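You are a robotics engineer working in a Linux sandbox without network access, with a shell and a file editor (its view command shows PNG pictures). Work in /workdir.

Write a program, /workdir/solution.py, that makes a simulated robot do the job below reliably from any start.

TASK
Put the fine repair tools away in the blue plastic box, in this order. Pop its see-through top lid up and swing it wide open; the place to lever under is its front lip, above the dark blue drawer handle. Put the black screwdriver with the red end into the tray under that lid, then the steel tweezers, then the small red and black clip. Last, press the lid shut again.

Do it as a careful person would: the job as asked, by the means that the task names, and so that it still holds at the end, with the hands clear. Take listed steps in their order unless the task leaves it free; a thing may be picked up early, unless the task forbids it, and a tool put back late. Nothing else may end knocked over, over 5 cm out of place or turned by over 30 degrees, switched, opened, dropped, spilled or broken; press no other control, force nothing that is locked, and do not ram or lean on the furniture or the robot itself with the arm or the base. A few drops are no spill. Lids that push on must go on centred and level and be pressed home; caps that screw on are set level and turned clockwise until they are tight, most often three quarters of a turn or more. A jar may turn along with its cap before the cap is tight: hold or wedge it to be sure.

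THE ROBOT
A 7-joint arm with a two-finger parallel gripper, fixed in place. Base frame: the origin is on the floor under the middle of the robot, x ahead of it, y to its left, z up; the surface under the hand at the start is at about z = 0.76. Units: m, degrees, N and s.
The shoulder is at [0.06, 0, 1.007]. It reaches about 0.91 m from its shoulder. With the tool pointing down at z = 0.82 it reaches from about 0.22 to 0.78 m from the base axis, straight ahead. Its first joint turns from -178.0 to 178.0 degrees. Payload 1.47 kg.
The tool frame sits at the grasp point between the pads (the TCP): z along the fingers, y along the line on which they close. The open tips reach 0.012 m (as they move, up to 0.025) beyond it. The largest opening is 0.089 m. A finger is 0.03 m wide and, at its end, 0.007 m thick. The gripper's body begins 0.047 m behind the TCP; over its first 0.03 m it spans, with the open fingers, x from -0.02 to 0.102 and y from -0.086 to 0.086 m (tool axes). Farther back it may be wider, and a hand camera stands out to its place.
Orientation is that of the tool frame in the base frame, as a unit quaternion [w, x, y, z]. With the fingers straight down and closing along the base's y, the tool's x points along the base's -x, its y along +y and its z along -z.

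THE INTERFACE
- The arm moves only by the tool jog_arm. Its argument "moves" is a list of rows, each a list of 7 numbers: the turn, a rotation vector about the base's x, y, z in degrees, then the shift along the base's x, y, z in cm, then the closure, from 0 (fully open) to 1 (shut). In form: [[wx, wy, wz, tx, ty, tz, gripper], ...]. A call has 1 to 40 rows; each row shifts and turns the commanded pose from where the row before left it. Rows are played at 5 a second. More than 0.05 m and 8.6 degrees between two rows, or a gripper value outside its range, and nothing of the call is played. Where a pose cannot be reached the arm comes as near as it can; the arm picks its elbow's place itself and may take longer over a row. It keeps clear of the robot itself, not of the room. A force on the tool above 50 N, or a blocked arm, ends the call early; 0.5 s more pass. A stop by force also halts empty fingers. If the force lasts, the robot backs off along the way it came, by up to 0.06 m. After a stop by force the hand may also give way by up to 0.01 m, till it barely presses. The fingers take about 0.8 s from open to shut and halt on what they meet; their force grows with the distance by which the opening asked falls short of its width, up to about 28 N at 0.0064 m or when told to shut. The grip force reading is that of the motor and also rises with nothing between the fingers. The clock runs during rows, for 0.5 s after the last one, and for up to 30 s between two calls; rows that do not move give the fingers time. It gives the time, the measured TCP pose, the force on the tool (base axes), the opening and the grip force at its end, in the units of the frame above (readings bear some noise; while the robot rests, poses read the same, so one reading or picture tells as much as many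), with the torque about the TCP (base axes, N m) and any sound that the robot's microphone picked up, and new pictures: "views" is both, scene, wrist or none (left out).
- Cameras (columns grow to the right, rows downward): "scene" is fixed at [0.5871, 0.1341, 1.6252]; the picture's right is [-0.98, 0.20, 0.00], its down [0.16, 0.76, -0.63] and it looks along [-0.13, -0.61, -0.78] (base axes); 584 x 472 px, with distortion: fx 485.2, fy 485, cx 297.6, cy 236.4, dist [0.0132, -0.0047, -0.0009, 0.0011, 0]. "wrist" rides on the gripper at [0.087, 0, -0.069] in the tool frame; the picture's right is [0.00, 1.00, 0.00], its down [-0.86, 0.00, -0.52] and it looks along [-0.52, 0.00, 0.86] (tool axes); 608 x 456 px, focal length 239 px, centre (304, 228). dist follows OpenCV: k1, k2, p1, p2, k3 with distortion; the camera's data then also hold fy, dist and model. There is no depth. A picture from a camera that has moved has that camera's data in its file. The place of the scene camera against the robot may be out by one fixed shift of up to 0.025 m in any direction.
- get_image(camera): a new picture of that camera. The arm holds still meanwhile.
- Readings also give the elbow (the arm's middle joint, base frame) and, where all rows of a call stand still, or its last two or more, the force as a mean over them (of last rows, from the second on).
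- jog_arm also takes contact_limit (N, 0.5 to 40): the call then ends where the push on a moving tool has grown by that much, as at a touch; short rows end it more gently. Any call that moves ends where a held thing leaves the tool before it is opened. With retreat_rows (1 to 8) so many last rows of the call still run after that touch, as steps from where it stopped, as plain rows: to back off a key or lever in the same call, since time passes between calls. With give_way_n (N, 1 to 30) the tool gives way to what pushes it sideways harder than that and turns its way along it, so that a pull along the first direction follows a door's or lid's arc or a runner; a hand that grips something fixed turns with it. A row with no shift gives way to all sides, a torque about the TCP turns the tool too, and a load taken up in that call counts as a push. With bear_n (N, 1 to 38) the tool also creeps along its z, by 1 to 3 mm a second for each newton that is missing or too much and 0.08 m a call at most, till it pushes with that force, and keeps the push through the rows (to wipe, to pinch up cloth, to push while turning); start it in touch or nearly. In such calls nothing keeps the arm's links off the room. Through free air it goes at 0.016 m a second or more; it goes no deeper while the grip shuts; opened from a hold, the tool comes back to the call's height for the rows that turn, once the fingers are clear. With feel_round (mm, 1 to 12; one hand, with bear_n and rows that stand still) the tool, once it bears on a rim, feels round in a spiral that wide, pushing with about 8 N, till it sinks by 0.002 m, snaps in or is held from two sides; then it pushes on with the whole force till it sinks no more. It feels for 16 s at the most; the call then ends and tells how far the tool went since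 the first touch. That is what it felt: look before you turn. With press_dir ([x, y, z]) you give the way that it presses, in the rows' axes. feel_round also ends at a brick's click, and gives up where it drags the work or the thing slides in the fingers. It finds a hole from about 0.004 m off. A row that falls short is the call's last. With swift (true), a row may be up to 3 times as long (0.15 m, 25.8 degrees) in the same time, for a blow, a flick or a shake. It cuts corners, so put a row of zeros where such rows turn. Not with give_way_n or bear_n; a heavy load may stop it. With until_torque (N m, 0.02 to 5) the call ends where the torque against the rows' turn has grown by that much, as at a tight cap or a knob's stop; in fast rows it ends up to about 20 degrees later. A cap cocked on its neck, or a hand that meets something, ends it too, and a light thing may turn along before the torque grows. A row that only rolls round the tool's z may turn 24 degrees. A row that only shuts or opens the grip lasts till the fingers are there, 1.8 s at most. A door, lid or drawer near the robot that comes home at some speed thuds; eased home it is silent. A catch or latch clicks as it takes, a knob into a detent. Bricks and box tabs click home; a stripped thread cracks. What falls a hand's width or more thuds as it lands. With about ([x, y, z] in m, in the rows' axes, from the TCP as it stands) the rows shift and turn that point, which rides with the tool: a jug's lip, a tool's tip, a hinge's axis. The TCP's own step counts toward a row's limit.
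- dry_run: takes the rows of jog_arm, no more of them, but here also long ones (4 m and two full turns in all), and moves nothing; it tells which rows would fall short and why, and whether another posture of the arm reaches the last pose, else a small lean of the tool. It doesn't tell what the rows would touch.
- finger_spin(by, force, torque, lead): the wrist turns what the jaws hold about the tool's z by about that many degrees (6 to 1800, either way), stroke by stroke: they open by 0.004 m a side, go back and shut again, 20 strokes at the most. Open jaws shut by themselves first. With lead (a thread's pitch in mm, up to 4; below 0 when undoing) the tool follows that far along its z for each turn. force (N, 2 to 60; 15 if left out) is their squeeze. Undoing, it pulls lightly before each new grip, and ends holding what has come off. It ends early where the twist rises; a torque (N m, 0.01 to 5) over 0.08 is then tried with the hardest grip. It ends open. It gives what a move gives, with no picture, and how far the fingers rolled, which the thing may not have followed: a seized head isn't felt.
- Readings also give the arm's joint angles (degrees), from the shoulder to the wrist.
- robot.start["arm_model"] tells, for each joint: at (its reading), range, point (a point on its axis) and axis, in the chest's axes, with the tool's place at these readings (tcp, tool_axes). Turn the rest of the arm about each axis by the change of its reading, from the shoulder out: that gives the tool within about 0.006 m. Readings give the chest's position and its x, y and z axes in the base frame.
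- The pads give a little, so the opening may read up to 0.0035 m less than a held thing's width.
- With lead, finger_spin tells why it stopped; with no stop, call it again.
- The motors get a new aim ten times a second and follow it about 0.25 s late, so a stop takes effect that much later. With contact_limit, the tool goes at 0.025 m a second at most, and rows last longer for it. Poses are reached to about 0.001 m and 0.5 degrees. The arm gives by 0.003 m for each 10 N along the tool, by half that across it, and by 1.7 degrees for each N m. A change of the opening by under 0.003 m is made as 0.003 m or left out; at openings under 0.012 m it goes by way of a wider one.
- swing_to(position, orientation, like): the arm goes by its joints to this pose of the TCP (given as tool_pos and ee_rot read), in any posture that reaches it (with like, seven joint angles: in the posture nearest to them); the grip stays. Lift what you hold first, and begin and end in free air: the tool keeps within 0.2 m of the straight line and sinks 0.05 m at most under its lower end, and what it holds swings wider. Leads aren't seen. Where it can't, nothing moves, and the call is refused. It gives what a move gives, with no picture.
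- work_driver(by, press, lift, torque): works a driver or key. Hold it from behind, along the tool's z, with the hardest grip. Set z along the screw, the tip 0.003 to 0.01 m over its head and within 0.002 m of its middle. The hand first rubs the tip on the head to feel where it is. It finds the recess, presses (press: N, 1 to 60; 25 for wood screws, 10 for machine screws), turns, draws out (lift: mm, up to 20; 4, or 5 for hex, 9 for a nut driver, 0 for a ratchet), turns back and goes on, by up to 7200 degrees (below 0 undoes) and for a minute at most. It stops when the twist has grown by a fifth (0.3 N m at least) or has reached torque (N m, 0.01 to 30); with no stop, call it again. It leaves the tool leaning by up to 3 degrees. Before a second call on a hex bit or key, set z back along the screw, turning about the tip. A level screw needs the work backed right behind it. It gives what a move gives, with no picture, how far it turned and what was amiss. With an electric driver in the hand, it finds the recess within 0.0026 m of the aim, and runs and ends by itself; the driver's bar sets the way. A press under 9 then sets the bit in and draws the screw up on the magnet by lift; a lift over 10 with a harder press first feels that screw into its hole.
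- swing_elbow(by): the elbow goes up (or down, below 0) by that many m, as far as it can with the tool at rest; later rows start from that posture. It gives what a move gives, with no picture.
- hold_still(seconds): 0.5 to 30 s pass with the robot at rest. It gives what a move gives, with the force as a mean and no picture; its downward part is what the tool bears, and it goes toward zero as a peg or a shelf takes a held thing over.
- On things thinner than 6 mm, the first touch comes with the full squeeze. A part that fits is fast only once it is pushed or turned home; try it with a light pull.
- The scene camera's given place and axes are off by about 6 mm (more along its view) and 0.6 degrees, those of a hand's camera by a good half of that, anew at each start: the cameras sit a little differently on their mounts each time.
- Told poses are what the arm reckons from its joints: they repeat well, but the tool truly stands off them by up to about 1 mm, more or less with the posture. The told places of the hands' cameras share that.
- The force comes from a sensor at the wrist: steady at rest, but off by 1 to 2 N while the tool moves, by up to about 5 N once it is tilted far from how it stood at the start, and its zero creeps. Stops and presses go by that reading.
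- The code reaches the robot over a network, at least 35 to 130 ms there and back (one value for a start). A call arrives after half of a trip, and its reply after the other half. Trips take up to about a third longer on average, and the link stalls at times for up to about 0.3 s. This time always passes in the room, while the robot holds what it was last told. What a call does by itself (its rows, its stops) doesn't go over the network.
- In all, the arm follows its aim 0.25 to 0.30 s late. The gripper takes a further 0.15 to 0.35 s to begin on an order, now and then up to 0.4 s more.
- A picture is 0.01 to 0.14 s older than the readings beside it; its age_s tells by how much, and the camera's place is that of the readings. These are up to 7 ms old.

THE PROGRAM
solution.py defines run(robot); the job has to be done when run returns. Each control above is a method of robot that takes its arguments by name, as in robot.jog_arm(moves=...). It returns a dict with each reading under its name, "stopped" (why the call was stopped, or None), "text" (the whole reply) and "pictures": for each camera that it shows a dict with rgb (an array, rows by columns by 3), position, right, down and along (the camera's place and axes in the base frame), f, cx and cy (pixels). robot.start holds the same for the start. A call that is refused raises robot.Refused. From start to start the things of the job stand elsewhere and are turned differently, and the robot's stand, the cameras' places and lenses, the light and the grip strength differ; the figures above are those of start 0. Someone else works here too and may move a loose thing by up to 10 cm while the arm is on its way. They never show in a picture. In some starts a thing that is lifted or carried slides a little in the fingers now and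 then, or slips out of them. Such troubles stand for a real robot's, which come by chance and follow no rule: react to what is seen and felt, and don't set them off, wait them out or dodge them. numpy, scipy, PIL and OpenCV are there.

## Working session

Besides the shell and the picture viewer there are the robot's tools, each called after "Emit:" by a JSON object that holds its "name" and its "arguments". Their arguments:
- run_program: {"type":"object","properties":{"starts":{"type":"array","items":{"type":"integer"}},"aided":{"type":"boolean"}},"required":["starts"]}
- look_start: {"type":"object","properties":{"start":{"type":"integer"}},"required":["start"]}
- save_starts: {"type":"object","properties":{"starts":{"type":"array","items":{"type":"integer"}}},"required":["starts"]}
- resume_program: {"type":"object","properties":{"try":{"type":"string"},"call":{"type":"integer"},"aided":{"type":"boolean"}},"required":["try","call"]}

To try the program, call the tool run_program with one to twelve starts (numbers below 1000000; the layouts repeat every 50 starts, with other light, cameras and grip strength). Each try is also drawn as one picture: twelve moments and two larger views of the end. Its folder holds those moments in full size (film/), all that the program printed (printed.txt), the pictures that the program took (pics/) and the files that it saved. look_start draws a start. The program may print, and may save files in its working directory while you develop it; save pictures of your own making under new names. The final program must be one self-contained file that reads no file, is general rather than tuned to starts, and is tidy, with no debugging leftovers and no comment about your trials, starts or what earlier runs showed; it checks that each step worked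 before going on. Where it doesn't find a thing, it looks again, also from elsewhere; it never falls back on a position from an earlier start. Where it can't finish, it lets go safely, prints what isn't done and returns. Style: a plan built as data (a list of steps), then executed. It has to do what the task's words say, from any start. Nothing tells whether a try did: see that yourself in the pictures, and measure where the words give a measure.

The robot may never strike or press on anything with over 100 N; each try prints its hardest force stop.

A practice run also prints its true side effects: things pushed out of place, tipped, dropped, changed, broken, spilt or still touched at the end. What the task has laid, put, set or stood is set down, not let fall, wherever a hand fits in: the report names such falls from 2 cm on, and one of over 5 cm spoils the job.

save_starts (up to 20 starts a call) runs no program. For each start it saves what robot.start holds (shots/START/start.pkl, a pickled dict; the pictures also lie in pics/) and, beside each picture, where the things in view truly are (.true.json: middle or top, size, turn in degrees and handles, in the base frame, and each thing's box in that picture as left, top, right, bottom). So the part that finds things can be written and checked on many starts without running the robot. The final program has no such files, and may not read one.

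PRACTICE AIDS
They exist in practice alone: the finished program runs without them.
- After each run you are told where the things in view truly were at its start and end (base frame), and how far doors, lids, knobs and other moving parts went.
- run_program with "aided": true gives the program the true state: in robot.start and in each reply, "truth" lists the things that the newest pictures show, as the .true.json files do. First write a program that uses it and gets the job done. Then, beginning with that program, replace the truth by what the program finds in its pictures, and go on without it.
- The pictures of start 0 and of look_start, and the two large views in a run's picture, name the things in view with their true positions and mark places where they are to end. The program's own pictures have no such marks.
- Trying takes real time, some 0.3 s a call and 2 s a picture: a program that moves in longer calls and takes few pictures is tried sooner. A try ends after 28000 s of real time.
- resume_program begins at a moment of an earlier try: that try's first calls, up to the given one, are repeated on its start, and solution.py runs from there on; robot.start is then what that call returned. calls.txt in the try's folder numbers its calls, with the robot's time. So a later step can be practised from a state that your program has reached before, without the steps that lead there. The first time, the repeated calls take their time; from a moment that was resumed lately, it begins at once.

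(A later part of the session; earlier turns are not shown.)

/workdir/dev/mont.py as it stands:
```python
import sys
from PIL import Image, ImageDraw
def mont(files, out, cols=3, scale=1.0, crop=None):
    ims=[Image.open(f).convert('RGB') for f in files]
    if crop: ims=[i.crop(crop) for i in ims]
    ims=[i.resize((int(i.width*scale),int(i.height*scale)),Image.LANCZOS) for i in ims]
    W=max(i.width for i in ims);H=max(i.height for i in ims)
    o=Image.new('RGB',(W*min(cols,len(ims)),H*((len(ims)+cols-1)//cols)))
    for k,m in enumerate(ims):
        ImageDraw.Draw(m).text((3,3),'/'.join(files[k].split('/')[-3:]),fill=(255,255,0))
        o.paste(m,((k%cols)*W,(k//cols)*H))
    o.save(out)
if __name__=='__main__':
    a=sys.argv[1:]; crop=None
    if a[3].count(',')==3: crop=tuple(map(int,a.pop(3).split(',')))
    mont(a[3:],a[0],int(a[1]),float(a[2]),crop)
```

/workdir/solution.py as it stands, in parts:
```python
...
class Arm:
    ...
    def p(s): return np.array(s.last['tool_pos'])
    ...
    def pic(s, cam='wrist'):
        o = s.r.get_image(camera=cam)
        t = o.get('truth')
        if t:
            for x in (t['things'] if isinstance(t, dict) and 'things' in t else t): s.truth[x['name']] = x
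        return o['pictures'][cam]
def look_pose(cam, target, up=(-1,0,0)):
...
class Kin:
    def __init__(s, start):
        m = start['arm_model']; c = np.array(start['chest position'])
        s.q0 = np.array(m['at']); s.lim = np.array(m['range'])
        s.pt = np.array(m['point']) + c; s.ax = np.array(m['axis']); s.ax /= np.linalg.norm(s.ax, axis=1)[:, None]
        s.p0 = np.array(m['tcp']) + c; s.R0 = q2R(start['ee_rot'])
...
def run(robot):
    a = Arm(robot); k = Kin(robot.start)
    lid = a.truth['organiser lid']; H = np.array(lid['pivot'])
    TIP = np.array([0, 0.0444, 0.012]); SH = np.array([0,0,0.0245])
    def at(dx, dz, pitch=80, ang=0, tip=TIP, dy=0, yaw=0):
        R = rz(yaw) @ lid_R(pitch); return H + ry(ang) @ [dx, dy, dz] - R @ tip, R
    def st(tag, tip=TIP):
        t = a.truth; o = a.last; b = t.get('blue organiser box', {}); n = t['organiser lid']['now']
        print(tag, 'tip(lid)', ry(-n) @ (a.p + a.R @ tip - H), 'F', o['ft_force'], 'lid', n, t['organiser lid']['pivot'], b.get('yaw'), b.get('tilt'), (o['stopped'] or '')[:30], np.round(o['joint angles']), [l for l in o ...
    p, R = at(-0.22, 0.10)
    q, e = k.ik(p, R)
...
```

View /workdir/v/a.png

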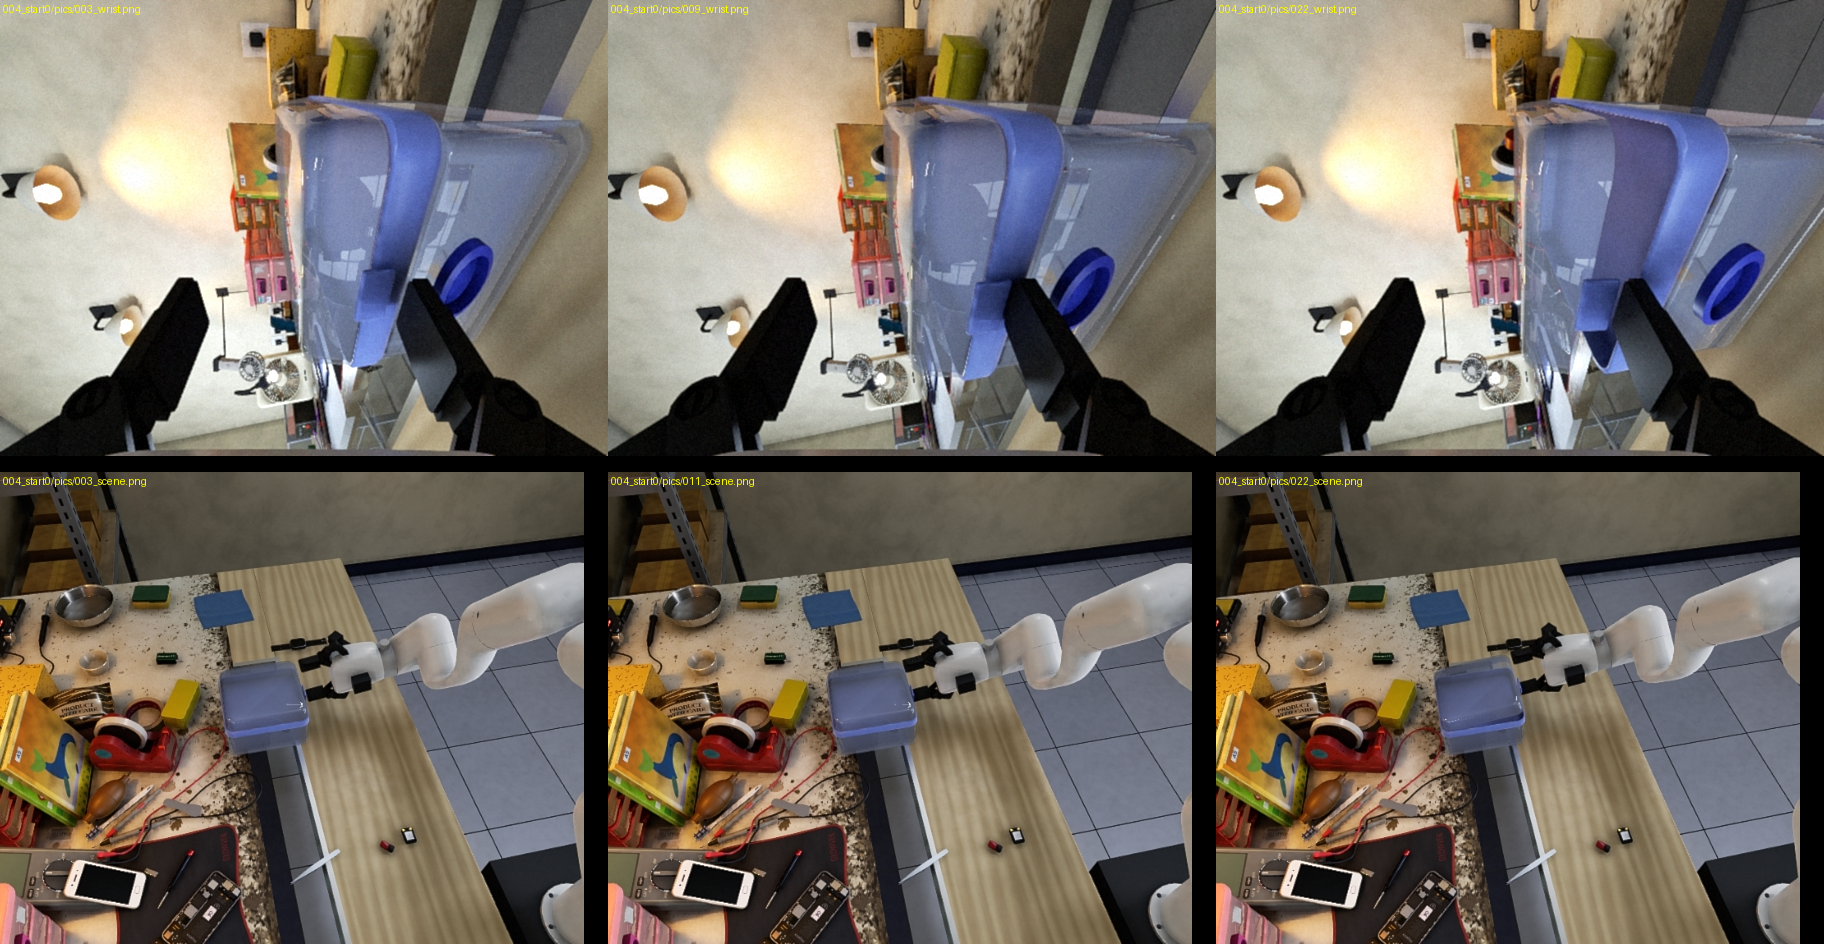

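```bash
cd /workdir; sed -i "s/^    ims=\[Image.open/    import os\n    if os.path.exists(out): os.remove(out)\n    ims=[Image.open/" dev/mont.py; P=runs/007_start0/pics; python3 dev/mont.py v/a.png 3 1 $P/03[4-6]_wrist.png $P/03[456]_scene.png
```

```text
(no output)
```

View /workdir/v/a.png

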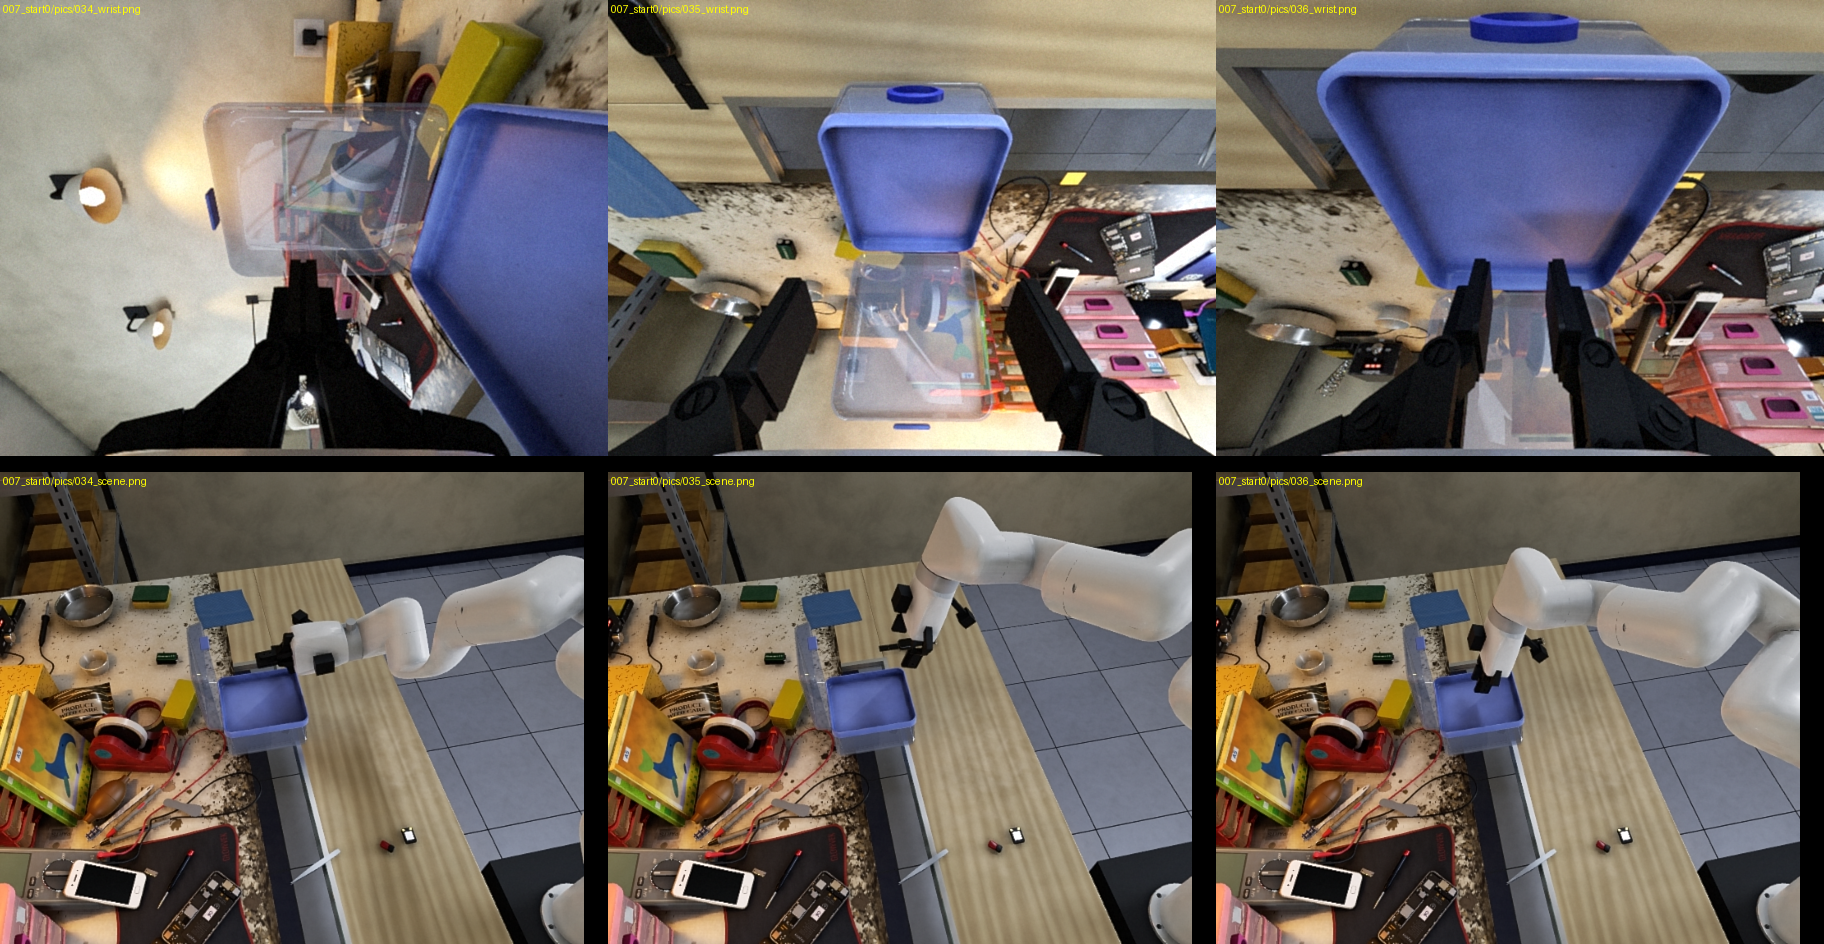

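```bash
cd /workdir; mkdir -p src; cat > src/1_head.py <<'EOF'
"""Put the screwdriver, the tweezers and the clip into the top tray of the blue box.

Lengths are in metres and angles in degrees; places are in the robot's base frame unless
they are said to be in the frame of the tool, the box, the lid or a thing.
"""
from dataclasses import dataclass, replace
from itertools import product

import cv2
import numpy as np
from scipy.spatial.transform import Rotation

TABLE = 0.76
UP = np.array([0.0, 0.0, 1.0])

# The arm: shoulder to wrist, the wrist's sideways offset, and wrist to TCP.
SHOULDER = np.array([0.06, 0.0, 1.007])
ARM_SPAN, WRIST_OFFSET, HAND_LENGTH = 0.649, 0.076, 0.247

# The gripper, and the points of it that do the work (tool frame).
FULL_OPEN, FINGER_HALF_WIDTH, FINGER_THICKNESS = 0.0888, 0.015, 0.007
TIPS = np.array([0.0, 0.0, 0.0247])
TIPS_BACK_CORNER = np.array([-FINGER_HALF_WIDTH, 0.0, 0.0244])
OPEN_FINGER_TIP = np.array([0.0, FULL_OPEN / 2, 0.012])

# The box. Its frame stands on the table under its middle, with x from the lip to the hinge.
BOX_HALF_DEPTH, BOX_HALF_WIDTH, RIM_HEIGHT, TRAY_FLOOR = 0.087, 0.077, 0.088, 0.069
HINGE = np.array([BOX_HALF_DEPTH, 0.0, RIM_HEIGHT])
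HANDLE = np.array([-0.091, 0.0, 0.039])

# The lid. Its frame is that of the box, moved to the hinge and turned with the lid.
LIP_FRONT, LIP_BOTTOM, LIP_TOP, LIP_HALF_WIDTH = -0.178, -0.008, 0.007, 0.016
ROOF_INSIDE, ROOF_OUTSIDE = 0.026, 0.031
LID_LIFTED, LID_WIDE_OPEN = 70.0, 91.0


class Trouble(Exception):
    """Something that a step needs did not work out."""


class Slipped(Trouble):
    """The held thing has left the fingers."""


# ------------------------------------------------------------------ geometry

def turn(axis, angle):
    return Rotation.from_euler(axis, angle, degrees=True).as_matrix()


def wrap(angle):
    return (angle + 180.0) % 360.0 - 180.0


def hand_axes(yaw, pitch=0.0, side=0.0, roll=0.0):
    """Tool axes: fingers down with the camera behind them as seen along yaw, then rolled
    about the fingers, pitched to point along yaw, and leant sideways."""
    down = np.diag([-1.0, 1.0, -1.0])
    return turn("z", yaw) @ turn("x", side) @ turn("y", -pitch) @ turn("z", roll) @ down


@dataclass(frozen=True)
class Pose:
    """A place and a turn of the tool."""
    p: np.ndarray
    axes: np.ndarray

    @staticmethod
    def putting(tool_point, place, axes):
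        return Pose(np.asarray(place, float) - axes @ tool_point, axes)

    def at(self, tool_points):
        return self.p + np.asarray(tool_points) @ self.axes.T

    def shifted(self, shift):
        return Pose(self.p + shift, self.axes)

    def at_height(self, z):
        return self.shifted(UP * (z - self.at(TIPS)[2]))


@dataclass(frozen=True)
class Place:
    """Where something stands or lies: its origin, its heading and how well it was seen."""
    p: np.ndarray
    yaw: float
    score: float = 0.0

    def at(self, points):
        return self.p + np.asarray(points) @ turn("z", self.yaw).T

    def local(self, points):
        return (np.asarray(points) - self.p) @ turn("z", self.yaw)


def on_lid(box, angle, points):
    """Points of the lid's frame in the base frame, with the lid open by that angle."""
    return box.at(HINGE + np.asarray(points) @ turn("y", angle).T)


def bearing(p):
    return np.degrees(np.arctan2(p[1] - SHOULDER[1], p[0] - SHOULDER[0]))


def spare_reach(pose):
    """How much farther the arm could still stretch at this pose."""
    arm = pose.at([0, 0, -HAND_LENGTH]) - SHOULDER
    along = arm @ pose.axes[:, 2]
    across = np.sqrt(max(arm @ arm - along ** 2, 0.0))
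    return ARM_SPAN - np.hypot(along, across - WRIST_OFFSET)


def wrist_roll(pose):
    """The last joint's angle at this pose, with the elbow up."""
    wrist = pose.at([0, 0, -HAND_LENGTH])
    stretch = ARM_SPAN - spare_reach(pose)
    elbow = (SHOULDER + wrist) / 2 + UP * np.sqrt(max(ARM_SPAN ** 2 - stretch ** 2, 0.0)) / 2
    forearm = (wrist - elbow) @ pose.axes
    return np.degrees(np.arctan2(-forearm[1], forearm[0]))


def reachable(pose):
    return spare_reach(pose) > 0.006 and abs(wrist_roll(pose)) < 165


def lean_and_twist(axes):
    """Splits tool axes into a lean from the vertical (rotation vector) and a heading."""
    lean = Rotation.align_vectors([axes[:, 2]], [-UP])[0]
    upright = lean.inv().as_matrix() @ axes
    return lean.as_rotvec(), np.degrees(np.arctan2(-upright[1, 0], -upright[0, 0]))


def between(start, end, step, turn_step=7.0):
    """Poses from start to end in small steps, turning the way that the last joint allows."""
    (lean0, twist0), (lean1, twist1) = lean_and_twist(start.axes), lean_and_twist(end.axes)

    def line(twist, count):
        return [Pose(start.p + s * (end.p - start.p),
                     Rotation.from_rotvec(lean0 + s * (lean1 - lean0)).as_matrix()
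                     @ hand_axes(twist0 + s * twist))
                for s in np.linspace(0, 1, count + 1)]

    twist = wrap(twist1 - twist0)
    if np.abs(np.diff([wrist_roll(pose) for pose in line(twist, 8)])).max() > 180:
        twist -= np.copysign(360.0, twist)
    turning = abs(twist) + np.degrees(np.linalg.norm(lean1 - lean0))
    count = max(1.0, np.linalg.norm(end.p - start.p) / step, turning / turn_step)
    return line(twist, int(np.ceil(count)))[1:]


def block(xs, ys, zs, spacing=0.012):
    """A grid of points that fills a block."""
    axes = [np.linspace(a, b, int(np.ceil((b - a) / spacing)) + 1) for a, b in (xs, ys, zs)]
    return np.stack(np.meshgrid(*axes), -1).reshape(-1, 3)


def finger_points(width):
    """The ends of both fingers (tool frame)."""
    half = width / 2 + FINGER_THICKNESS
    return block((-FINGER_HALF_WIDTH, FINGER_HALF_WIDTH), (-half, half), (0.0, TIPS[2]))


def body_points(width):
    """The rest of the hand (tool frame): knuckles, housing, camera and wrist."""
    half = width / 2
    return np.vstack([block((-0.018, 0.018), (-half - 0.025, half + 0.025), (-0.025, -0.008)),
                      block((-0.020, 0.020), (-half - 0.042, half + 0.042), (-0.077, -0.035)),
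                      block((0.060, 0.102), (-0.025, 0.025), (-0.100, -0.050), 0.02),
                      block((-0.040, 0.040), (-0.055, 0.055), (-0.160, -0.077), 0.02),
                      block((-0.075, -0.040), (-0.025, 0.025), (-0.150, -0.085), 0.02),
                      block((-0.045, 0.045), (-0.045, 0.045), (-0.290, -0.160), 0.03)])


def box_clearance(box, lid_angle, points):
    """The least distance from these points to the box and its lid."""
    def distance(local, low, high):
        return np.linalg.norm(np.maximum(np.maximum(low - local, local - high), 0), axis=1).min()

    local = box.local(points)
    body = distance(local, np.array([HANDLE[0], -BOX_HALF_WIDTH, -1.0]),
                    np.array([BOX_HALF_DEPTH, BOX_HALF_WIDTH, RIM_HEIGHT]))
    lid = distance((local - HINGE) @ turn("y", lid_angle),
                   np.array([LIP_FRONT, -BOX_HALF_WIDTH, -0.003]),
                   np.array([0.0, BOX_HALF_WIDTH, ROOF_OUTSIDE]))
    return min(body, lid)


EOF
cat > src/3_arm.py <<'EOF'
# ------------------------------------------------------------------ the arm

class Arm:
    """Moves the tool from pose to pose and keeps the robot's latest reply."""

    def __init__(self, robot):
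        self.robot = robot
        self.reply = robot.start
        self.opening = FULL_OPEN
        self.holding = False
        self.clicked = False

    @property
    def pose(self):
        w, x, y, z = self.reply["ee_rot"]
        return Pose(np.array(self.reply["tool_pos"]), Rotation.from_quat([x, y, z, w]).as_matrix())

    @property
    def width(self):
        return self.reply["grip_width"]

    @property
    def closure(self):
        return float(np.clip(1 - self.opening / FULL_OPEN, 0, 1))

    def rows(self, poses, step, turn_step=7.0):
        rows, here = [], self.pose
        for goal in poses:
            for pose in between(here, goal, step, turn_step):
                spin = Rotation.from_matrix(pose.axes @ here.axes.T).as_rotvec(degrees=True)
                rows.append([*spin.tolist(), *((pose.p - here.p) * 100).tolist(), self.closure])
                here = pose
        return rows

    def play(self, rows, **options):
        """Plays the rows and tells whether something stopped them."""
        for first in range(0, len(rows), 40):
            self.reply = self.robot.jog_arm(moves=rows[first:first + 40], **options)
            self.clicked |= "click" in str(self.reply.get("heard", ""))
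            if self.holding and self.width < 0.003:
                self.holding = False
                raise Slipped("it slipped out of the fingers")
            if self.reply["stopped"]:
                return True
        return False

    def move(self, *poses, step=0.04):
        """Goes through these poses, in free air."""
        if self.play(self.rows(poses, step)):
            raise Trouble(f"the arm was stopped ({self.reply['stopped']})")
        if np.linalg.norm(self.pose.p - poses[-1].p) > 0.01:
            raise Trouble("the arm fell short of its goal")

    def feel(self, *poses, limit, step=0.002):
        """Goes slowly through these poses and tells whether it met that force on the way."""
        return self.play(self.rows(poses, step), contact_limit=limit)

    def set_opening(self, opening):
        if opening != self.opening:
            self.opening = opening
            self.play([[0.0] * 6 + [self.closure]] * 3)

    def can_do(self, *poses):
        rows = self.rows(poses, 0.08, 20.0)
        return len(rows) > 40 or "would fall short" not in self.robot.dry_run(moves=rows)["text"]

    def swing(self, pose):
        """Goes to the pose by the joints, ending with the elbow up."""
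        x, y, z, w = Rotation.from_matrix(pose.axes).as_quat().tolist()
        like = [float(bearing(pose.p)), 10.0, 0.0, 90.0, 0.0, 80.0, float(wrist_roll(pose))]
        self.reply = self.robot.swing_to(position=pose.p.tolist(), orientation=[w, x, y, z], like=like)

    def picture(self, camera="wrist"):
        self.play([[0.0] * 6 + [self.closure]], views=camera)
        return View(self.reply["pictures"][camera], self.pose if camera == "wrist" else None, self.width)


EOF
cat > dev/aided_job.py <<'EOF'
import pickle
class View:
    def __init__(s, pic, pose, width): s.pic = pic
@dataclass(frozen=True)
class Thing:
    name: str
    length: float
    width: float
    height: float
    holds: tuple
    spot: tuple
    leans: tuple
SCREWDRIVER = Thing("precision screwdriver", 0.112, 0.010, 0.009, (-0.012, -0.02, -0.004), (0.0, -0.036), (0, 10, 15, 20, 25))
TWEEZERS = Thing("steel tweezers", 0.110, 0.010, 0.004, (-0.006, -0.018, 0.006), (0.0, 0.036), (0,))
CLIP = Thing("red clip", 0.027, 0.012, 0.010, (0.0,), (-0.02, 0.0), (0,10))
LOG = []
class Job:
    def __init__(s, robot):
        s.arm = Arm(robot); s.truth = {}; s.box = None; s.lid = 0.0; s.held = np.zeros((0, 3))
        s.note('start')
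    def note(s, tag):
        for x in s.arm.reply.get('truth') or []:
            old = s.truth.get(x['name'])
            if old and 'centre' in x and np.linalg.norm(np.subtract(old['centre'], x['centre'])) > 0.004 and x['name'] in ('precision screwdriver','steel tweezers','red clip','blue organiser box','loose phone speaker'):
                print('   moved', x['name'], old['centre'], old.get('yaw'), '->', x['centre'], x.get('yaw'), x.get('tilt'), 'at', tag)
            s.truth[x['name']] = x
        LOG.append(dict(tag=tag, truth=s.arm.reply.get('truth'), known=dict(s.truth), p=s.arm.pose.p, axes=s.arm.pose.axes, width=s.arm.width, cams={c: p['position'] for c, p in s.arm.reply['pictures'].items()}))
        l = s.truth['organiser lid']; ax = l['axis']; yaw = np.degrees(np.arctan2(-ax[0], ax[1]))
        s.box = Place(np.array(l['pivot']) - turn('z', yaw) @ HINGE, yaw); s.lid = l['now']
    def look(s, tag, cam='wrist'):
        s.arm.play([[0.0] * 6 + [s.arm.closure]], views=cam); s.note(tag)
    def say(s, tag):
        r = s.arm.reply
        print(f"{r['clock']:6.1f} {tag} tip {np.round(s.arm.pose.at(TIPS),4)} F {r['ft_force']} w {r['grip_width']} j {np.round(r['joint angles']).astype(int)} est7 {wrist_roll(s.arm.pose):.0f} lid {s.lid} {(r['stopped'] or '')[:150]} {r.get('heard','')}")
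    def clearance(s, pose, opening, fingers=True):
        pts = [body_points(opening)] + ([finger_points(opening), s.held] if fingers else [])
        return box_clearance(s.box, s.lid, pose.at(np.vstack(pts)))
    def travel(s, goal, low=False):
        here = s.arm.pose
        def via(z, *xy):
            a, b = here.at_height(max(z, here.at(TIPS)[2])), goal.at_height(max(z, goal.at(TIPS)[2]))
            mids = [Pose.putting(TIPS, np.r_[s.box.at([x, y, 0])[:2], z], between(here, goal, 1.0, 30)[len(between(here, goal, 1.0, 30))//2].axes) for x, y in xy]
            return [a, *mids, b, goal]
        hubs = [(), ((-0.10, 0.22),), ((-0.22, 0.10),), ((-0.24, 0.0),)]
        heights = ([TABLE + 0.035] if low else []) + [TABLE + 0.125, TABLE + 0.2, TABLE + 0.3]
        need = min(0.02, s.clearance(here, s.arm.opening) - 0.002, s.clearance(goal, s.arm.opening) - 0.002)
        for z, hub in product(heights, hubs):
            way = via(z, *hub); poses = []; a = here
            for b in way: poses += between(a, b, 0.02, 12); a = b
            if all(spare_reach(p) > 0 and s.clearance(p, s.arm.opening) >= need for p in poses):
                s.arm.move(*way, step=0.025 if low else 0.04); return
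        raise Trouble('no clear way')
    def survey(s):
        s.arm.swing(Pose(np.array([0.30, -0.35, 1.12]), hand_axes(0))); s.look('survey0', 'both'); s.say('swung')
        s.arm.move(Pose(np.array([0.30, -0.15, 1.02]), hand_axes(0))); s.look('survey1')
        s.arm.move(Pose(np.array([0.30, -0.50, 1.02]), hand_axes(0))); s.look('survey2', 'both')
    def view_pose(s):
        return Pose.putting(TIPS, s.box.at([-0.085, 0, 0.20]), hand_axes(s.box.yaw, 20))
    def open_lid(s):
        arm = s.arm
        s.travel(s.view_pose()); s.look('box')
        def finger(angle, x, z, pitch):
            return Pose.putting(OPEN_FINGER_TIP, on_lid(s.box, angle, [x, 0, z]), hand_axes(s.box.yaw, pitch, roll=90))
        def tips(angle, x, z):
            return Pose.putting(TIPS, on_lid(s.box, angle, [x, 0, z]), hand_axes(s.box.yaw, 85, roll=90))
        arm.move(finger(0, -0.225, 0.10, 80), finger(0, -0.21, -0.015, 80)); s.look('lip')
        arm.move(finger(0, -0.183, -0.015, 80), step=0.01)
        arm.feel(finger(0, -0.169, -0.015, 80), limit=1.0, step=0.001); s.say('touch')
        x = s.box.local(arm.pose.at(OPEN_FINGER_TIP))[0] - HINGE[0]
        arm.feel(finger(0, x, -0.009, 80), finger(10, x, -0.009, 80), limit=8, step=0.003); s.say('popped')
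        arc = [finger(a, -0.165, -0.009, min(80, 90 - a / 2)) for a in np.arange(10, LID_LIFTED + 1, 10)]
        arm.feel(*arc, limit=4, step=0.005); s.say('lifted')
        out = arm.pose.shifted(arm.pose.axes @ [0, 0.01, -0.03])
        arm.move(out, out.shifted(s.box.at([-0.07, 0, 0]) - s.box.p), step=0.02)
        arm.set_opening(0.0)
        arm.move(tips(68, -0.13, -0.10), tips(68, -0.10, -0.04), step=0.02); s.look('lifted'); s.say('pre')
        arm.feel(tips(68, -0.10, ROOF_INSIDE), tips(80, -0.11, ROOF_INSIDE), tips(LID_WIDE_OPEN, -0.115, ROOF_INSIDE), limit=2.5, step=0.004)
        arm.move(tips(90, -0.11, -0.10), step=0.02); s.look('opened'); s.say('opened')
        arm.set_opening(FULL_OPEN)
        s.travel(s.view_pose()); s.look('tray')
    def where(s, thing):
        t = s.truth[thing.name]
        return Place(np.array([*t['centre'][:2], t['foot_top_z'][0] if thing is not TWEEZERS else t['centre'][2]]), t['yaw'])
    def rest_on(s, z, place_xy, axes, width):
        "pose with the fingers' lowest corner at height z"
        pose = Pose.putting(TIPS, [*place_xy[:2], z], axes)
        return pose.shifted(UP * (z - pose.at(finger_points(width))[:, 2].min()))
    def grasp(s, thing, place, opening):
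        options = []
        for (k, hold), flip, skew, pitch, side in product(enumerate(thing.holds), (0, 180), (0, -8, 8), thing.leans, (0, 3, -3, 6, -6, 9, -9, 12, -12, 15, -15)):
            yaw = place.yaw + flip + skew
            cost = 3 * abs(side) + 0.3 * pitch + 4 * k + 1.5 * abs(skew) + ((yaw - bearing(place.p)) % 360) / 60
            options.append((cost, hold, yaw, pitch, side))
        for cost, hold, yaw, pitch, side in sorted(options):
            axes = hand_axes(yaw, pitch, side)
            mid = place.at([hold, 0, thing.height / 2])
            pose = s.rest_on(place.p[2], mid, axes, opening)
            off = (mid - pose.p) @ axes[:, 1]
            pose = pose.shifted(off * axes[:, 1] * [1, 1, 0])
            if reachable(pose) and reachable(pose.shifted(UP * 0.06)) and s.clearance(pose, opening, False) > 0.008 and s.clearance(pose.shifted(UP * 0.05), opening, False) > 0.008:
                print('   grasp', thing.name, hold, round(yaw), pitch, side, round(spare_reach(pose), 3))
                return pose, hold, yaw, pitch, side
        raise Trouble('no grasp')
    def stow(s, thing):
        arm = s.arm
        for attempt in range(4):
            try:
                s.stow1(thing); return
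            except Slipped as e:
                s.say('SLIP'); print(arm.reply['text']); s.held = np.zeros((0, 3))
                s.look('slipped', 'both'); arm.move(arm.pose.shifted(UP * 0.08)); s.look('slipped2', 'both')
    def stow1(s, thing):
        arm = s.arm; opening = 0.03
        arm.set_opening(FULL_OPEN)
        place = s.where(thing)
        pose = s.grasp(thing, place, opening)[0]
        back = pose.shifted(UP * 0.13 - 0.03 * (pose.p - SHOULDER) * [1, 1, 0])
        s.travel(back); s.look('far ' + thing.name)
        for k in range(3):
            place = s.where(thing)
            pose, hold, yaw, pitch, side = s.grasp(thing, place, opening)
            arm.set_opening(opening)
            s.travel(pose.shifted(UP * 0.045)); s.look('near ' + thing.name); s.say('hover')
            if np.linalg.norm(s.where(thing).p - place.p) < 0.003: break
        arm.move(pose.shifted(UP * 0.007), step=0.015)
        arm.feel(pose.shifted(UP * -0.006), limit=2.0, step=0.001); s.say('down'); print('   touch at', (arm.pose.p - pose.p).round(4))
        if side:
            arm.set_opening(0.016)
            arm.feel(arm.pose.shifted(UP * -0.005), limit=2.0, step=0.001); s.say('down2')
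        arm.set_opening(0.0); s.say('shut')
        arm.holding = True
        grip = arm.pose
        s.held = (place.at(block((-thing.length / 2, thing.length / 2), (0, 0), (0, 0))) - grip.p) @ grip.axes
        centre = (place.p - grip.p) @ grip.axes; centre[1] = 0
        arm.move(grip.shifted(UP * 0.03), step=0.01); s.look('held ' + thing.name); s.say('lifted')
        options = []
        for y, sd in product((0, 15, -15, 180), (0, 3, -3, 6, -6, 9, -9, 12, -12, 15, -15, 18, -18, 21, -21)):
            options.append((abs(sd) + abs(y) * 0.6, y, sd))
        for cost, y, sd in sorted(options):
            axes = hand_axes(s.box.yaw + y, pitch, sd)
            goal = Pose.putting(centre, s.box.at([*thing.spot, TRAY_FLOOR]), axes)
            goal = s.rest_on(s.box.p[2] + TRAY_FLOOR, goal.at(TIPS), axes, 0.01)
            if reachable(goal) and reachable(goal.shifted(UP * 0.045)) and s.clearance(goal, 0.025, False) > 0.006: break
        else: raise Trouble('no place')
        print('   place', y, sd, spare_reach(goal))
        over = goal.shifted(UP * 0.042)
        s.travel(over, low=True); s.look('over ' + thing.name); s.say('over')
        arm.move(goal.shifted(UP * 0.008), step=0.01)
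        arm.feel(goal.shifted(UP * -0.005), limit=1.5, step=0.001); s.say('set'); print('   touch at', (arm.pose.p - goal.p).round(4))
        arm.move(arm.pose.shifted(UP * (0.001 + 0.007 * abs(np.sin(np.radians(sd))))))
        arm.holding = False; s.held = np.zeros((0, 3))
        arm.set_opening(0.026)
        arm.move(over, step=0.01); s.look('released ' + thing.name)
        s.travel(s.view_pose()); arm.set_opening(FULL_OPEN); s.look('tray ' + thing.name)
        print('   in tray', s.box.local(s.where(thing).p).round(3), s.truth[thing.name])
    def shut_lid(s):
        arm = s.arm; arm.set_opening(0.0)
        def corner(angle, pitch, x=-0.153, z=ROOF_OUTSIDE, y=0.03):
            return Pose.putting(TIPS_BACK_CORNER, on_lid(s.box, angle, [x, y, z]), hand_axes(s.box.yaw - 25, pitch, roll=180))
        start = s.lid + 13
        pitch = next(p for p in range(30, 66, 5) if spare_reach(corner(start, p).shifted(UP * 0.055)) > 0.006)
        behind = corner(start, pitch); above = behind.shifted(UP * 0.055)
        print('   pitch', pitch)
        s.travel(above); s.say('above'); s.look('above', 'both')
        arm.feel(behind, limit=2, step=0.005); s.say('behind'); s.look('behind', 'both')
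        arc = [corner(a, np.interp(a, (20, 70), (25, pitch)), y=np.interp(a, (20, 70), (0, 0.03))) for a in np.linspace(start - 8, 6, 12)]
        arm.feel(*arc, limit=4, step=0.005); s.say('down'); s.look('down', 'both')
        arm.feel(corner(0, 25, y=0, z=ROOF_OUTSIDE - 0.012), limit=7, step=0.001); s.say('pressed')
        print('   roof', (s.box.local(arm.pose.at(TIPS_BACK_CORNER)) - HINGE).round(4), arm.clicked)
        arm.move(arm.pose.shifted(UP * 0.06)); s.lid = 0
        arm.set_opening(FULL_OPEN)
        s.travel(s.view_pose()); s.look('shut'); s.say('end')
def run(robot):
    j = Job(robot)
    try:
        j.survey(); j.open_lid()
        for t in (SCREWDRIVER, TWEEZERS, CLIP): j.stow(t)
        j.shut_lid()
    except Trouble as e:
        j.say('TROUBLE ' + str(e)); import traceback; traceback.print_exc()
    finally:
        pickle.dump(LOG, open('log.pkl', 'wb'))
EOF
cat src/1_head.py src/3_arm.py dev/aided_job.py > solution.py; python3 -c "import solution"
```

```text
(no output)
```

Emit:
{"name": "run_program", "arguments": {"starts": [0,14], "aided": true}}

```text
start 0: the program ran to its end; ended at 226 s after 101 calls; force stops 0; side effects: none; picture: runs/008_start0/film.png
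truly, at the start (base frame, m): organiser lid middle [0.524, -0.52, 0.871], turned to -0.0 degrees (shut 0.0, open 95.0); precision screwdriver middle [0.737, -0.205, 0.767], turned 55.0 degrees; organiser top tray top [0.525, -0.52, 0.829], turned -92.0 degrees; steel tweezers middle [0.487, -0.177, 0.76], turned 24.0 degrees; red clip middle [0.348, -0.187, 0.765], turned -44.0 degrees
truly, at the end (base frame, m): organiser lid middle [0.524, -0.52, 0.871], turned to -0.0 degrees (shut 0.0, open 95.0); precision screwdriver middle [0.526, -0.562, 0.834], turned 0.0 degrees; organiser top tray top [0.525, -0.52, 0.829], turned -92.0 degrees; steel tweezers middle [0.525, -0.485, 0.83], turned 0.0 degrees; red clip middle [0.504, -0.521, 0.835], turned 180.0 degrees; tweezer leg middle [0.528, -0.485, 0.834], turned to -0.0 degrees (shut 0.0, open 4.0); blue organiser box middle [0.525, -0.52, 0.804], turned -90.0 degrees; organiser drawer middle [0.52, -0.52, 0.784], slid to 0.0 (shut 0.0, open 0.117); smart watch middle [0.4, -0.75, 0.765], turned -90.0 degrees; inner tail strap middle [0.433, -0.75, 0.761], turned to 0.0 degrees (shut 0.0, open 80.0); outer tail strap middle [0.458, -0.75, 0.761], turned to -0.0 degrees (shut 0.0, open 80.0); inner buckle strap middle [0.367, -0.75, 0.761], turned to 0.0 degrees (shut 0.0, open 80.0); outer buckle strap middle [0.34, -0.75, 0.761], turned to -0.0 degrees (shut 0.0, open 80.0); yellow box lid middle [0.7, -0.596, 0.799], turned to -0.0 degrees (shut 0.0, open 110.0); yellow parts box middle [0.7, -0.596, 0.778], turned -113.0 degrees; red test lead middle [0.712, -0.414, 0.764]
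truly, parts that move: organiser lid turns from 0 (shut) to 95 (open) degrees: -0 at the start, -0 to 90.5 on the way, -0 at the end; organiser drawer slides from 0 (shut) to 117 (open) mm: 0 at the start, 0 to 0 on the way, 0 at the end; tweezer leg turns from 0 (shut) to 4 (open) degrees: -0 at the start, -0 to -0 on the way, -0 at the end; outer buckle strap turns from 0 (shut) to 80 (open) degrees: -0 at the start, -0 to -0 on the way, -0 at the end; inner buckle strap turns from 0 (shut) to 80 (open) degrees: 0 at the start, 0 to 0 on the way, 0 at the end; inner tail strap turns from 0 (shut) to 80 (open) degrees: 0 at the start, 0 to 0 on the way, 0 at the end; outer tail strap turns from 0 (shut) to 80 (open) degrees: -0 at the start, -0 to -0 on the way, -0 at the end; yellow box lid turns from 0 (shut) to 110 (open) degrees: -0 at the start, -0 to -0 on the way, -0 at the end
7, 0.834]}
   grasp red clip 0.0 136 0 0 0.38
   grasp red clip 0.0 136 0 0 0.38
 152.5 hover tip [ 0.3479 -0.1861  0.8046] F [0.1, 0.2, 0.0] w 0.0296 j [-45 -10  12 154   4  36   8] est7 11 lid 90.5  
 156.4 down tip [ 0.349  -0.1873  0.76  ] F [0.1, 0.1, 0.6] w 0.0296 j [-45  -2  12 155   1  27  11] est7 11 lid 90.5 stopped in row 10: the force on the tool changed by as much as was asked; the commanded pose now lies on the row's line, as far along as the tool got 
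   touch at [ 0.001  -0.0003  0.    ]
 158.3 shut tip [ 0.3491 -0.1873  0.7602] F [0.1, 0.2, 0.8] w 0.0118 j [-45  -2  12 155   1  27  11] est7 11 lid 90.5  
   moved red clip [0.348, -0.187, 0.765] -44.0 -> [0.347, -0.187, 0.795] -44.0 0 at held red clip
 160.7 lifted tip [ 0.3482 -0.1867  0.79  ] F [0.0, 0.1, -0.2] w 0.0118 j [-44  -8  12 154   3  34   9] est7 11 lid 90.5  
   place 0 0 0.03406492527792615
   moved red clip [0.347, -0.187, 0.795] -44.0 -> [0.505, -0.522, 0.876] 180.0 0 at over red clip
 167.7 over tip [ 0.5042 -0.5214  0.8708] F [0.2, 0.1, -0.1] w 0.0118 j [-48  50  -4  55   4  75 129] est7 130 lid 90.5  
 171.9 set tip [ 0.5039 -0.5197  0.83  ] F [-0.1, 0.4, 0.5] w 0.0118 j [-47  50  -5  61   4  68 129] est7 131 lid 90.5 stopped in row 10: the force on the tool changed by as much as was asked; the commanded pose now lies on the row's line, as far along as the tool got 
   touch at [-0.0001  0.0004  0.001 ]
   moved red clip [0.505, -0.522, 0.876] 180.0 -> [0.504, -0.521, 0.835] 180.0 0 at released red clip
   in tray [-0.021 -0.001  0.07 ] {'name': 'red clip', 'centre': [0.504, -0.521, 0.835], 'size': [0.027, 0.012, 0.01], 'yaw': 180.0, 'tilt': 0, 'foot_top_z': [0.83, 0.84]}
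   pitch 35
 191.4 above tip [ 0.6893 -0.4963  1.0539] F [-0.1, 0.4, 0.2] w 0.0 j [-50  45  20  50  -7  53 -12] est7 -17 lid 90.5  
 195.4 behind tip [ 0.6892 -0.496   0.9979] F [0.2, 0.6, 0.3] w 0.0 j [-52  44  20  62  -6  42 -14] est7 -20 lid 90.5  
 209.7 down tip [ 0.4759 -0.5242  0.9006] F [-0.2, 0.2, 0.0] w 0.0 j [-76  27  24 100   3  34 -33] est7 -42 lid 90.5  
 215.8 pressed tip [ 0.4729 -0.5259  0.8841] F [-0.5, 0.4, 1.1] w 0.0 j [-77  28  26 101   1  32 -32] est7 -43 lid 6.0 stopped in row 23: the force on the tool changed by as much as was asked; the commanded pose now lies on the row's line, as far along as the tool got click
   roof [-1.515e-01 -1.000e-04  3.000e-02] True
 226.0 end tip [ 0.4401 -0.5215  0.9601] F [0.0, 0.2, -0.1] w 0.0884 j [-61  25   1  85  19  61 112] est7 114 lid -0.0

start 14: the program ran to its end; ended at 180 s after 93 calls; force stops 0; side effects: none; picture: runs/008_start14/film.png
truly, at the start (base frame, m): organiser lid middle [0.574, -0.57, 0.871], turned to -0.0 degrees (shut 0.0, open 95.0); precision screwdriver middle [0.787, -0.255, 0.767], turned 55.0 degrees; organiser top tray top [0.575, -0.57, 0.829], turned -92.0 degrees; steel tweezers middle [0.352, -0.514, 0.76], turned -117.0 degrees; red clip middle [0.384, -0.447, 0.765], turned -158.0 degrees
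truly, at the end (base frame, m): organiser lid middle [0.685, -0.57, 0.936], turned to 90.8 degrees (shut 0.0, open 95.0); precision screwdriver middle [0.574, -0.604, 0.834], turned -15.0 degrees; organiser top tray top [0.574, -0.57, 0.829], turned -92.0 degrees; steel tweezers middle [0.573, -0.534, 0.83], turned -166.0 degrees; red clip middle [0.554, -0.569, 0.835], turned -165.0 degrees; tweezer leg middle [0.571, -0.535, 0.834], turned to -0.0 degrees (shut 0.0, open 4.0); blue organiser box middle [0.574, -0.57, 0.804], turned -90.0 degrees; organiser drawer middle [0.57, -0.57, 0.784], slid to 0.0 (shut 0.0, open 0.117); sim tray middle [0.528, -0.54, 0.772], turned -117.0 degrees; smart watch middle [0.45, -0.8, 0.765], turned -90.0 degrees; inner tail strap middle [0.483, -0.8, 0.761], turned to 0.0 degrees (shut 0.0, open 80.0); outer tail strap middle [0.508, -0.8, 0.761], turned to -0.0 degrees (shut 0.0, open 80.0); inner buckle strap middle [0.417, -0.8, 0.761], turned to 0.0 degrees (shut 0.0, open 80.0); yellow box lid middle [0.75, -0.646, 0.799], turned to -0.0 degrees (shut 0.0, open 110.0); yellow parts box middle [0.75, -0.646, 0.778], turned -113.0 degrees; red test lead middle [0.762, -0.464, 0.764]
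truly, parts that move: organiser lid turns from 0 (shut) to 95 (open) degrees: -0 at the start, -0 to 90.8 on the way, 90.8 at the end; tweezer leg turns from 0 (shut) to 4 (open) degrees: -0 at the start, -0 to -0 on the way, -0 at the end; organiser drawer slides from 0 (shut) to 117 (open) mm: 0 at the start, 0 to 0 on the way, 0 at the end; inner tail strap turns from 0 (shut) to 80 (open) degrees: 0 at the start, 0 to 0 on the way, 0 at the end; outer tail strap turns from 0 (shut) to 80 (open) degrees: -0 at the start, -0 to -0 on the way, -0 at the end; outer buckle strap turns from 0 (shut) to 80 (open) degrees: -0 at the start, -0 to -0 on the way, -0 at the end; inner buckle strap turns from 0 (shut) to 80 (open) degrees: 0 at the start, 0 to 0 on the way, 0 at the end; yellow box lid turns from 0 (shut) to 110 (open) degrees: -0 at the start, -0 to -0 on the way, -0 at the end
0.      0.0005  0.0012]
   moved steel tweezers [0.573, -0.534, 0.873] -165.0 -> [0.573, -0.534, 0.83] -166.0 2 at released steel tweezers
   in tray [-0.001  0.036  0.07 ] {'name': 'steel tweezers', 'centre': [0.573, -0.534, 0.83], 'size': [0.11, 0.01, 0.004], 'yaw': -166.0, 'tilt': 2, 'foot_top_z': [0.827, 0.834]}
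   grasp red clip 0.0 22 0 0 0.172
   grasp red clip 0.0 22 0 0 0.172
 151.6 hover tip [ 0.3837 -0.4469  0.8048] F [-0.2, -0.1, 0.2] w 0.0295 j [-41  26 -14 108   8  48  99] est7 104 lid 90.8  
 155.4 down tip [ 0.3837 -0.4469  0.7606] F [-0.3, 0.3, 0.9] w 0.0295 j [-44  30 -11 109   9  42  98] est7 103 lid 90.8 stopped in row 10: the force on the tool changed by as much as was asked; the commanded pose now lies on the row's line, as far along as the tool got 
   touch at [-0.0004  0.      0.0006]
 157.1 shut tip [ 0.3837 -0.447   0.7608] F [-0.1, -0.2, 0.6] w 0.012 j [-44  30 -11 109   9  42  98] est7 103 lid 90.8  
   moved red clip [0.384, -0.447, 0.765] -158.0 -> [0.384, -0.447, 0.795] -157.0 0 at held red clip
 159.3 lifted tip [ 0.384  -0.4467  0.7906] F [-0.1, 0.0, -0.1] w 0.012 j [-43  27 -12 108   8  46  98] est7 103 lid 90.8  
   place 15 -12 0.015477191101131771
   moved red clip [0.384, -0.447, 0.795] -157.0 -> [0.553, -0.569, 0.877] -165.0 12 at over red clip
 163.9 over tip [ 0.5532 -0.5699  0.873 ] F [-0.3, 0.3, -0.2] w 0.012 j [-42  60 -14  41   7  69 115] est7 119 lid 90.8  
 167.9 set tip [ 0.5539 -0.57    0.8328] F [-0.3, 0.1, 0.7] w 0.012 j [-41  60 -14  47   8  63 114] est7 118 lid 90.8 stopped in row 10: the force on the tool changed by as much as was asked; the commanded pose now lies on the row's line, as far along as the tool got 
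   touch at [ 0.0002 -0.0002  0.0013]
   moved red clip [0.553, -0.569, 0.877] -165.0 -> [0.554, -0.569, 0.835] -165.0 0 at released red clip
   in tray [-0.02   0.001  0.07 ] {'name': 'red clip', 'centre': [0.554, -0.569, 0.835], 'size': [0.027, 0.012, 0.01], 'yaw': -165.0, 'tilt': 0, 'foot_top_z': [0.83, 0.84]}
   pitch 50
 180.1 TROUBLE no clear way tip [ 0.4895 -0.5697  0.9599] F [-0.3, 0.2, 0.0] w 0.0 j [-54  42  -9  58  24  71 114] est7 119 lid 90.8  
Traceback (most recent call last):
  File "solution.py", line 442, in run
    j.shut_lid()
    ~~~~~~~~~~^^
  File "solution.py", line 428, in shut_lid
    s.travel(above); s.say('above'); s.look('above', 'both')
    ~~~~~~~~^^^^^^^
  File "solution.py", line 316, in travel
    raise Trouble('no clear way')
<run_path>.Trouble: no clear way
```

```bash
cd /workdir; sed 's/stopped in row \([0-9]*\): the force on the tool changed.*got/T\1/' runs/008_start14/printed.txt | cut -c1-190 | head -42; ls runs/008_start14; df -h . | tail -1
```

```text
   4.0 swung tip [ 0.3    -0.3498  1.0957] F [0.1, -0.1, -0.3] w 0.0888 j [-55 -10   0 102   0  87 125] est7 125 lid -0.0  
  23.7 touch tip [ 0.5076 -0.5711  0.8748] F [-0.4, 0.5, 0.4] w 0.0888 j [-96  56  38  87  73  48 -43] est7 -36 lid -0.0 T11 
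  26.9 popped tip [ 0.509  -0.5687  0.9109] F [-0.2, 0.2, 0.3] w 0.0888 j [-97  51  39  89  73  49 -40] est7 -35 lid -0.0  
  36.8 lifted tip [ 0.6323 -0.5705  1.03  ] F [-0.3, 0.1, 0.1] w 0.0888 j [-65  48  19  56  40  49  15] est7 18 lid -0.0  
  44.5 pre tip [ 0.5878 -0.5705  0.9263] F [-0.1, 0.2, 0.5] w 0.0 j [-86  57  38  78  79  47 -40] est7 -32 lid 68.6  
  53.8 opened tip [ 0.5608 -0.5698  0.9583] F [0.1, 0.3, 0.4] w 0.0 j [-90  51  38  83  80  49 -40] est7 -32 lid 90.8  
   grasp precision screwdriver -0.012 55 15 -9 0.012
   grasp precision screwdriver -0.012 55 15 -9 0.012
  73.9 hover tip [ 0.78   -0.2646  0.8158] F [-0.1, 0.0, 0.0] w 0.03 j [-26  65   6  42   8  62  96] est7 97 lid 90.8  
  77.7 down tip [ 0.7796 -0.265   0.7704] F [0.0, 0.1, 0.9] w 0.03 j [-27  67   6  45   9  56  94] est7 95 lid 90.8 T10 
   touch at [-0.0002 -0.0004  0.0001]
  80.9 down2 tip [ 0.7792 -0.2652  0.7696] F [0.0, 0.1, 1.2] w 0.016 j [-27  67   6  45   9  56  94] est7 95 lid 90.8 T5 
  82.5 shut tip [ 0.7795 -0.2651  0.77  ] F [0.0, -0.1, 1.1] w 0.0092 j [-27  67   6  45   9  56  94] est7 95 lid 90.8  
   moved precision screwdriver [0.787, -0.255, 0.767] 55.0 -> [0.787, -0.255, 0.796] 54.0 11 at held precision screwdriver
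  84.7 lifted tip [ 0.7792 -0.265   0.7992] F [-0.1, 0.2, -0.4] w 0.0092 j [-27  65   6  45   9  59  95] est7 96 lid 90.8  
   place -15 -9 0.015639626910276094
   moved precision screwdriver [0.787, -0.255, 0.796] 54.0 -> [0.574, -0.606, 0.875] -16.0 11 at over precision screwdriver
  92.4 over tip [ 0.5626 -0.6022  0.8773] F [-0.3, 0.2, 0.2] w 0.0092 j [-45  60 -14  42  16  61 138] est7 143 lid 90.8  
  96.2 set tip [ 0.5622 -0.6021  0.8373] F [-0.1, 0.2, 0.5] w 0.0088 j [-44  62 -14  46  16  56 137] est7 143 lid 90.8 T8 
   touch at [ 0.0001 -0.0005  0.0026]
   moved precision screwdriver [0.574, -0.606, 0.875] -16.0 -> [0.574, -0.604, 0.834] -15.0 0 at released precision screwdriver
   in tray [-0.    -0.034  0.07 ] {'name': 'precision screwdriver', 'centre': [0.574, -0.604, 0.834], 'size': [0.112, 0.01, 0.009], 'yaw': -15.0, 'tilt': 0, 'foot_top_z': [0.83, 0.839]}
   grasp steel tweezers -0.006 63 0 0 0.137
   grasp steel tweezers -0.006 63 0 0 0.137
   moved steel tweezers [0.352, -0.514, 0.76] -117.0 -> [0.348, -0.603, 0.76] -120.0 2 at near steel tweezers
 114.7 hover tip [ 0.3554 -0.5085  0.8051] F [-0.1, 0.2, 0.0] w 0.03 j [-56  31  -4  97   3  52  55] est7 57 lid 90.8  
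   grasp steel tweezers -0.006 60 0 0 0.06
 117.8 hover tip [ 0.351  -0.5978  0.8042] F [-0.1, 0.1, 0.2] w 0.03 j [-60  47  -7  71   6  62  53] est7 56 lid 90.8  
 121.6 down tip [ 0.3512 -0.5985  0.7605] F [-0.1, -0.4, 0.7] w 0.03 j [-61  51  -5  72   5  57  54] est7 56 lid 90.8 T10 
   touch at [ 0.0002 -0.0007  0.0005]
 123.2 shut tip [ 0.3512 -0.5984  0.7606] F [-0.1, 0.3, 0.4] w 0.0097 j [-61  51  -5  72   5  57  54] est7 56 lid 90.8  
   moved steel tweezers [0.348, -0.603, 0.76] -120.0 -> [0.348, -0.603, 0.79] -120.0 2 at held steel tweezers
 125.5 lifted tip [ 0.3506 -0.5976  0.7903] F [-0.2, 0.1, -0.2] w 0.0097 j [-60  48  -5  72   5  60  54] est7 56 lid 90.8  
   place 15 -12 0.023988480564710035
   moved steel tweezers [0.348, -0.603, 0.79] -120.0 -> [0.573, -0.534, 0.873] -165.0 12 at over steel tweezers
 130.2 over tip [ 0.5789 -0.5327  0.8732] F [-0.3, 0.0, 0.1] w 0.0097 j [-37  55 -15  49   7  66 118] est7 122 lid 90.8  
 134.3 set tip [ 0.5793 -0.5319  0.8327] F [-0.4, 0.2, 0.6] w 0.0097 j [-36  57 -15  54   8  60 118] est7 123 lid 90.8 T10 
   touch at [-0.      0.0005  0.0012]
   moved steel tweezers [0.573, -0.534, 0.873] -165.0 -> [0.573, -0.534, 0.83] -166.0 2 at released steel tweezers
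   in tray [-0.001  0.036  0.07 ] {'name': 'steel tweezers', 'centre': [0.573, -0.534, 0.83], 'size': [0.11, 0.01, 0.004], 'yaw': -166.0, 'tilt': 2, 'foot_top_z': [0.827, 0.834]}
   grasp red clip 0.0 22 0 0 0.172
   grasp red clip 0.0 22 0 0 0.172
calls.txt
film
film.png
log.pkl
pics
printed.txt
solution.py
/dev/vda        252G  1.6G   80G   2% /
```

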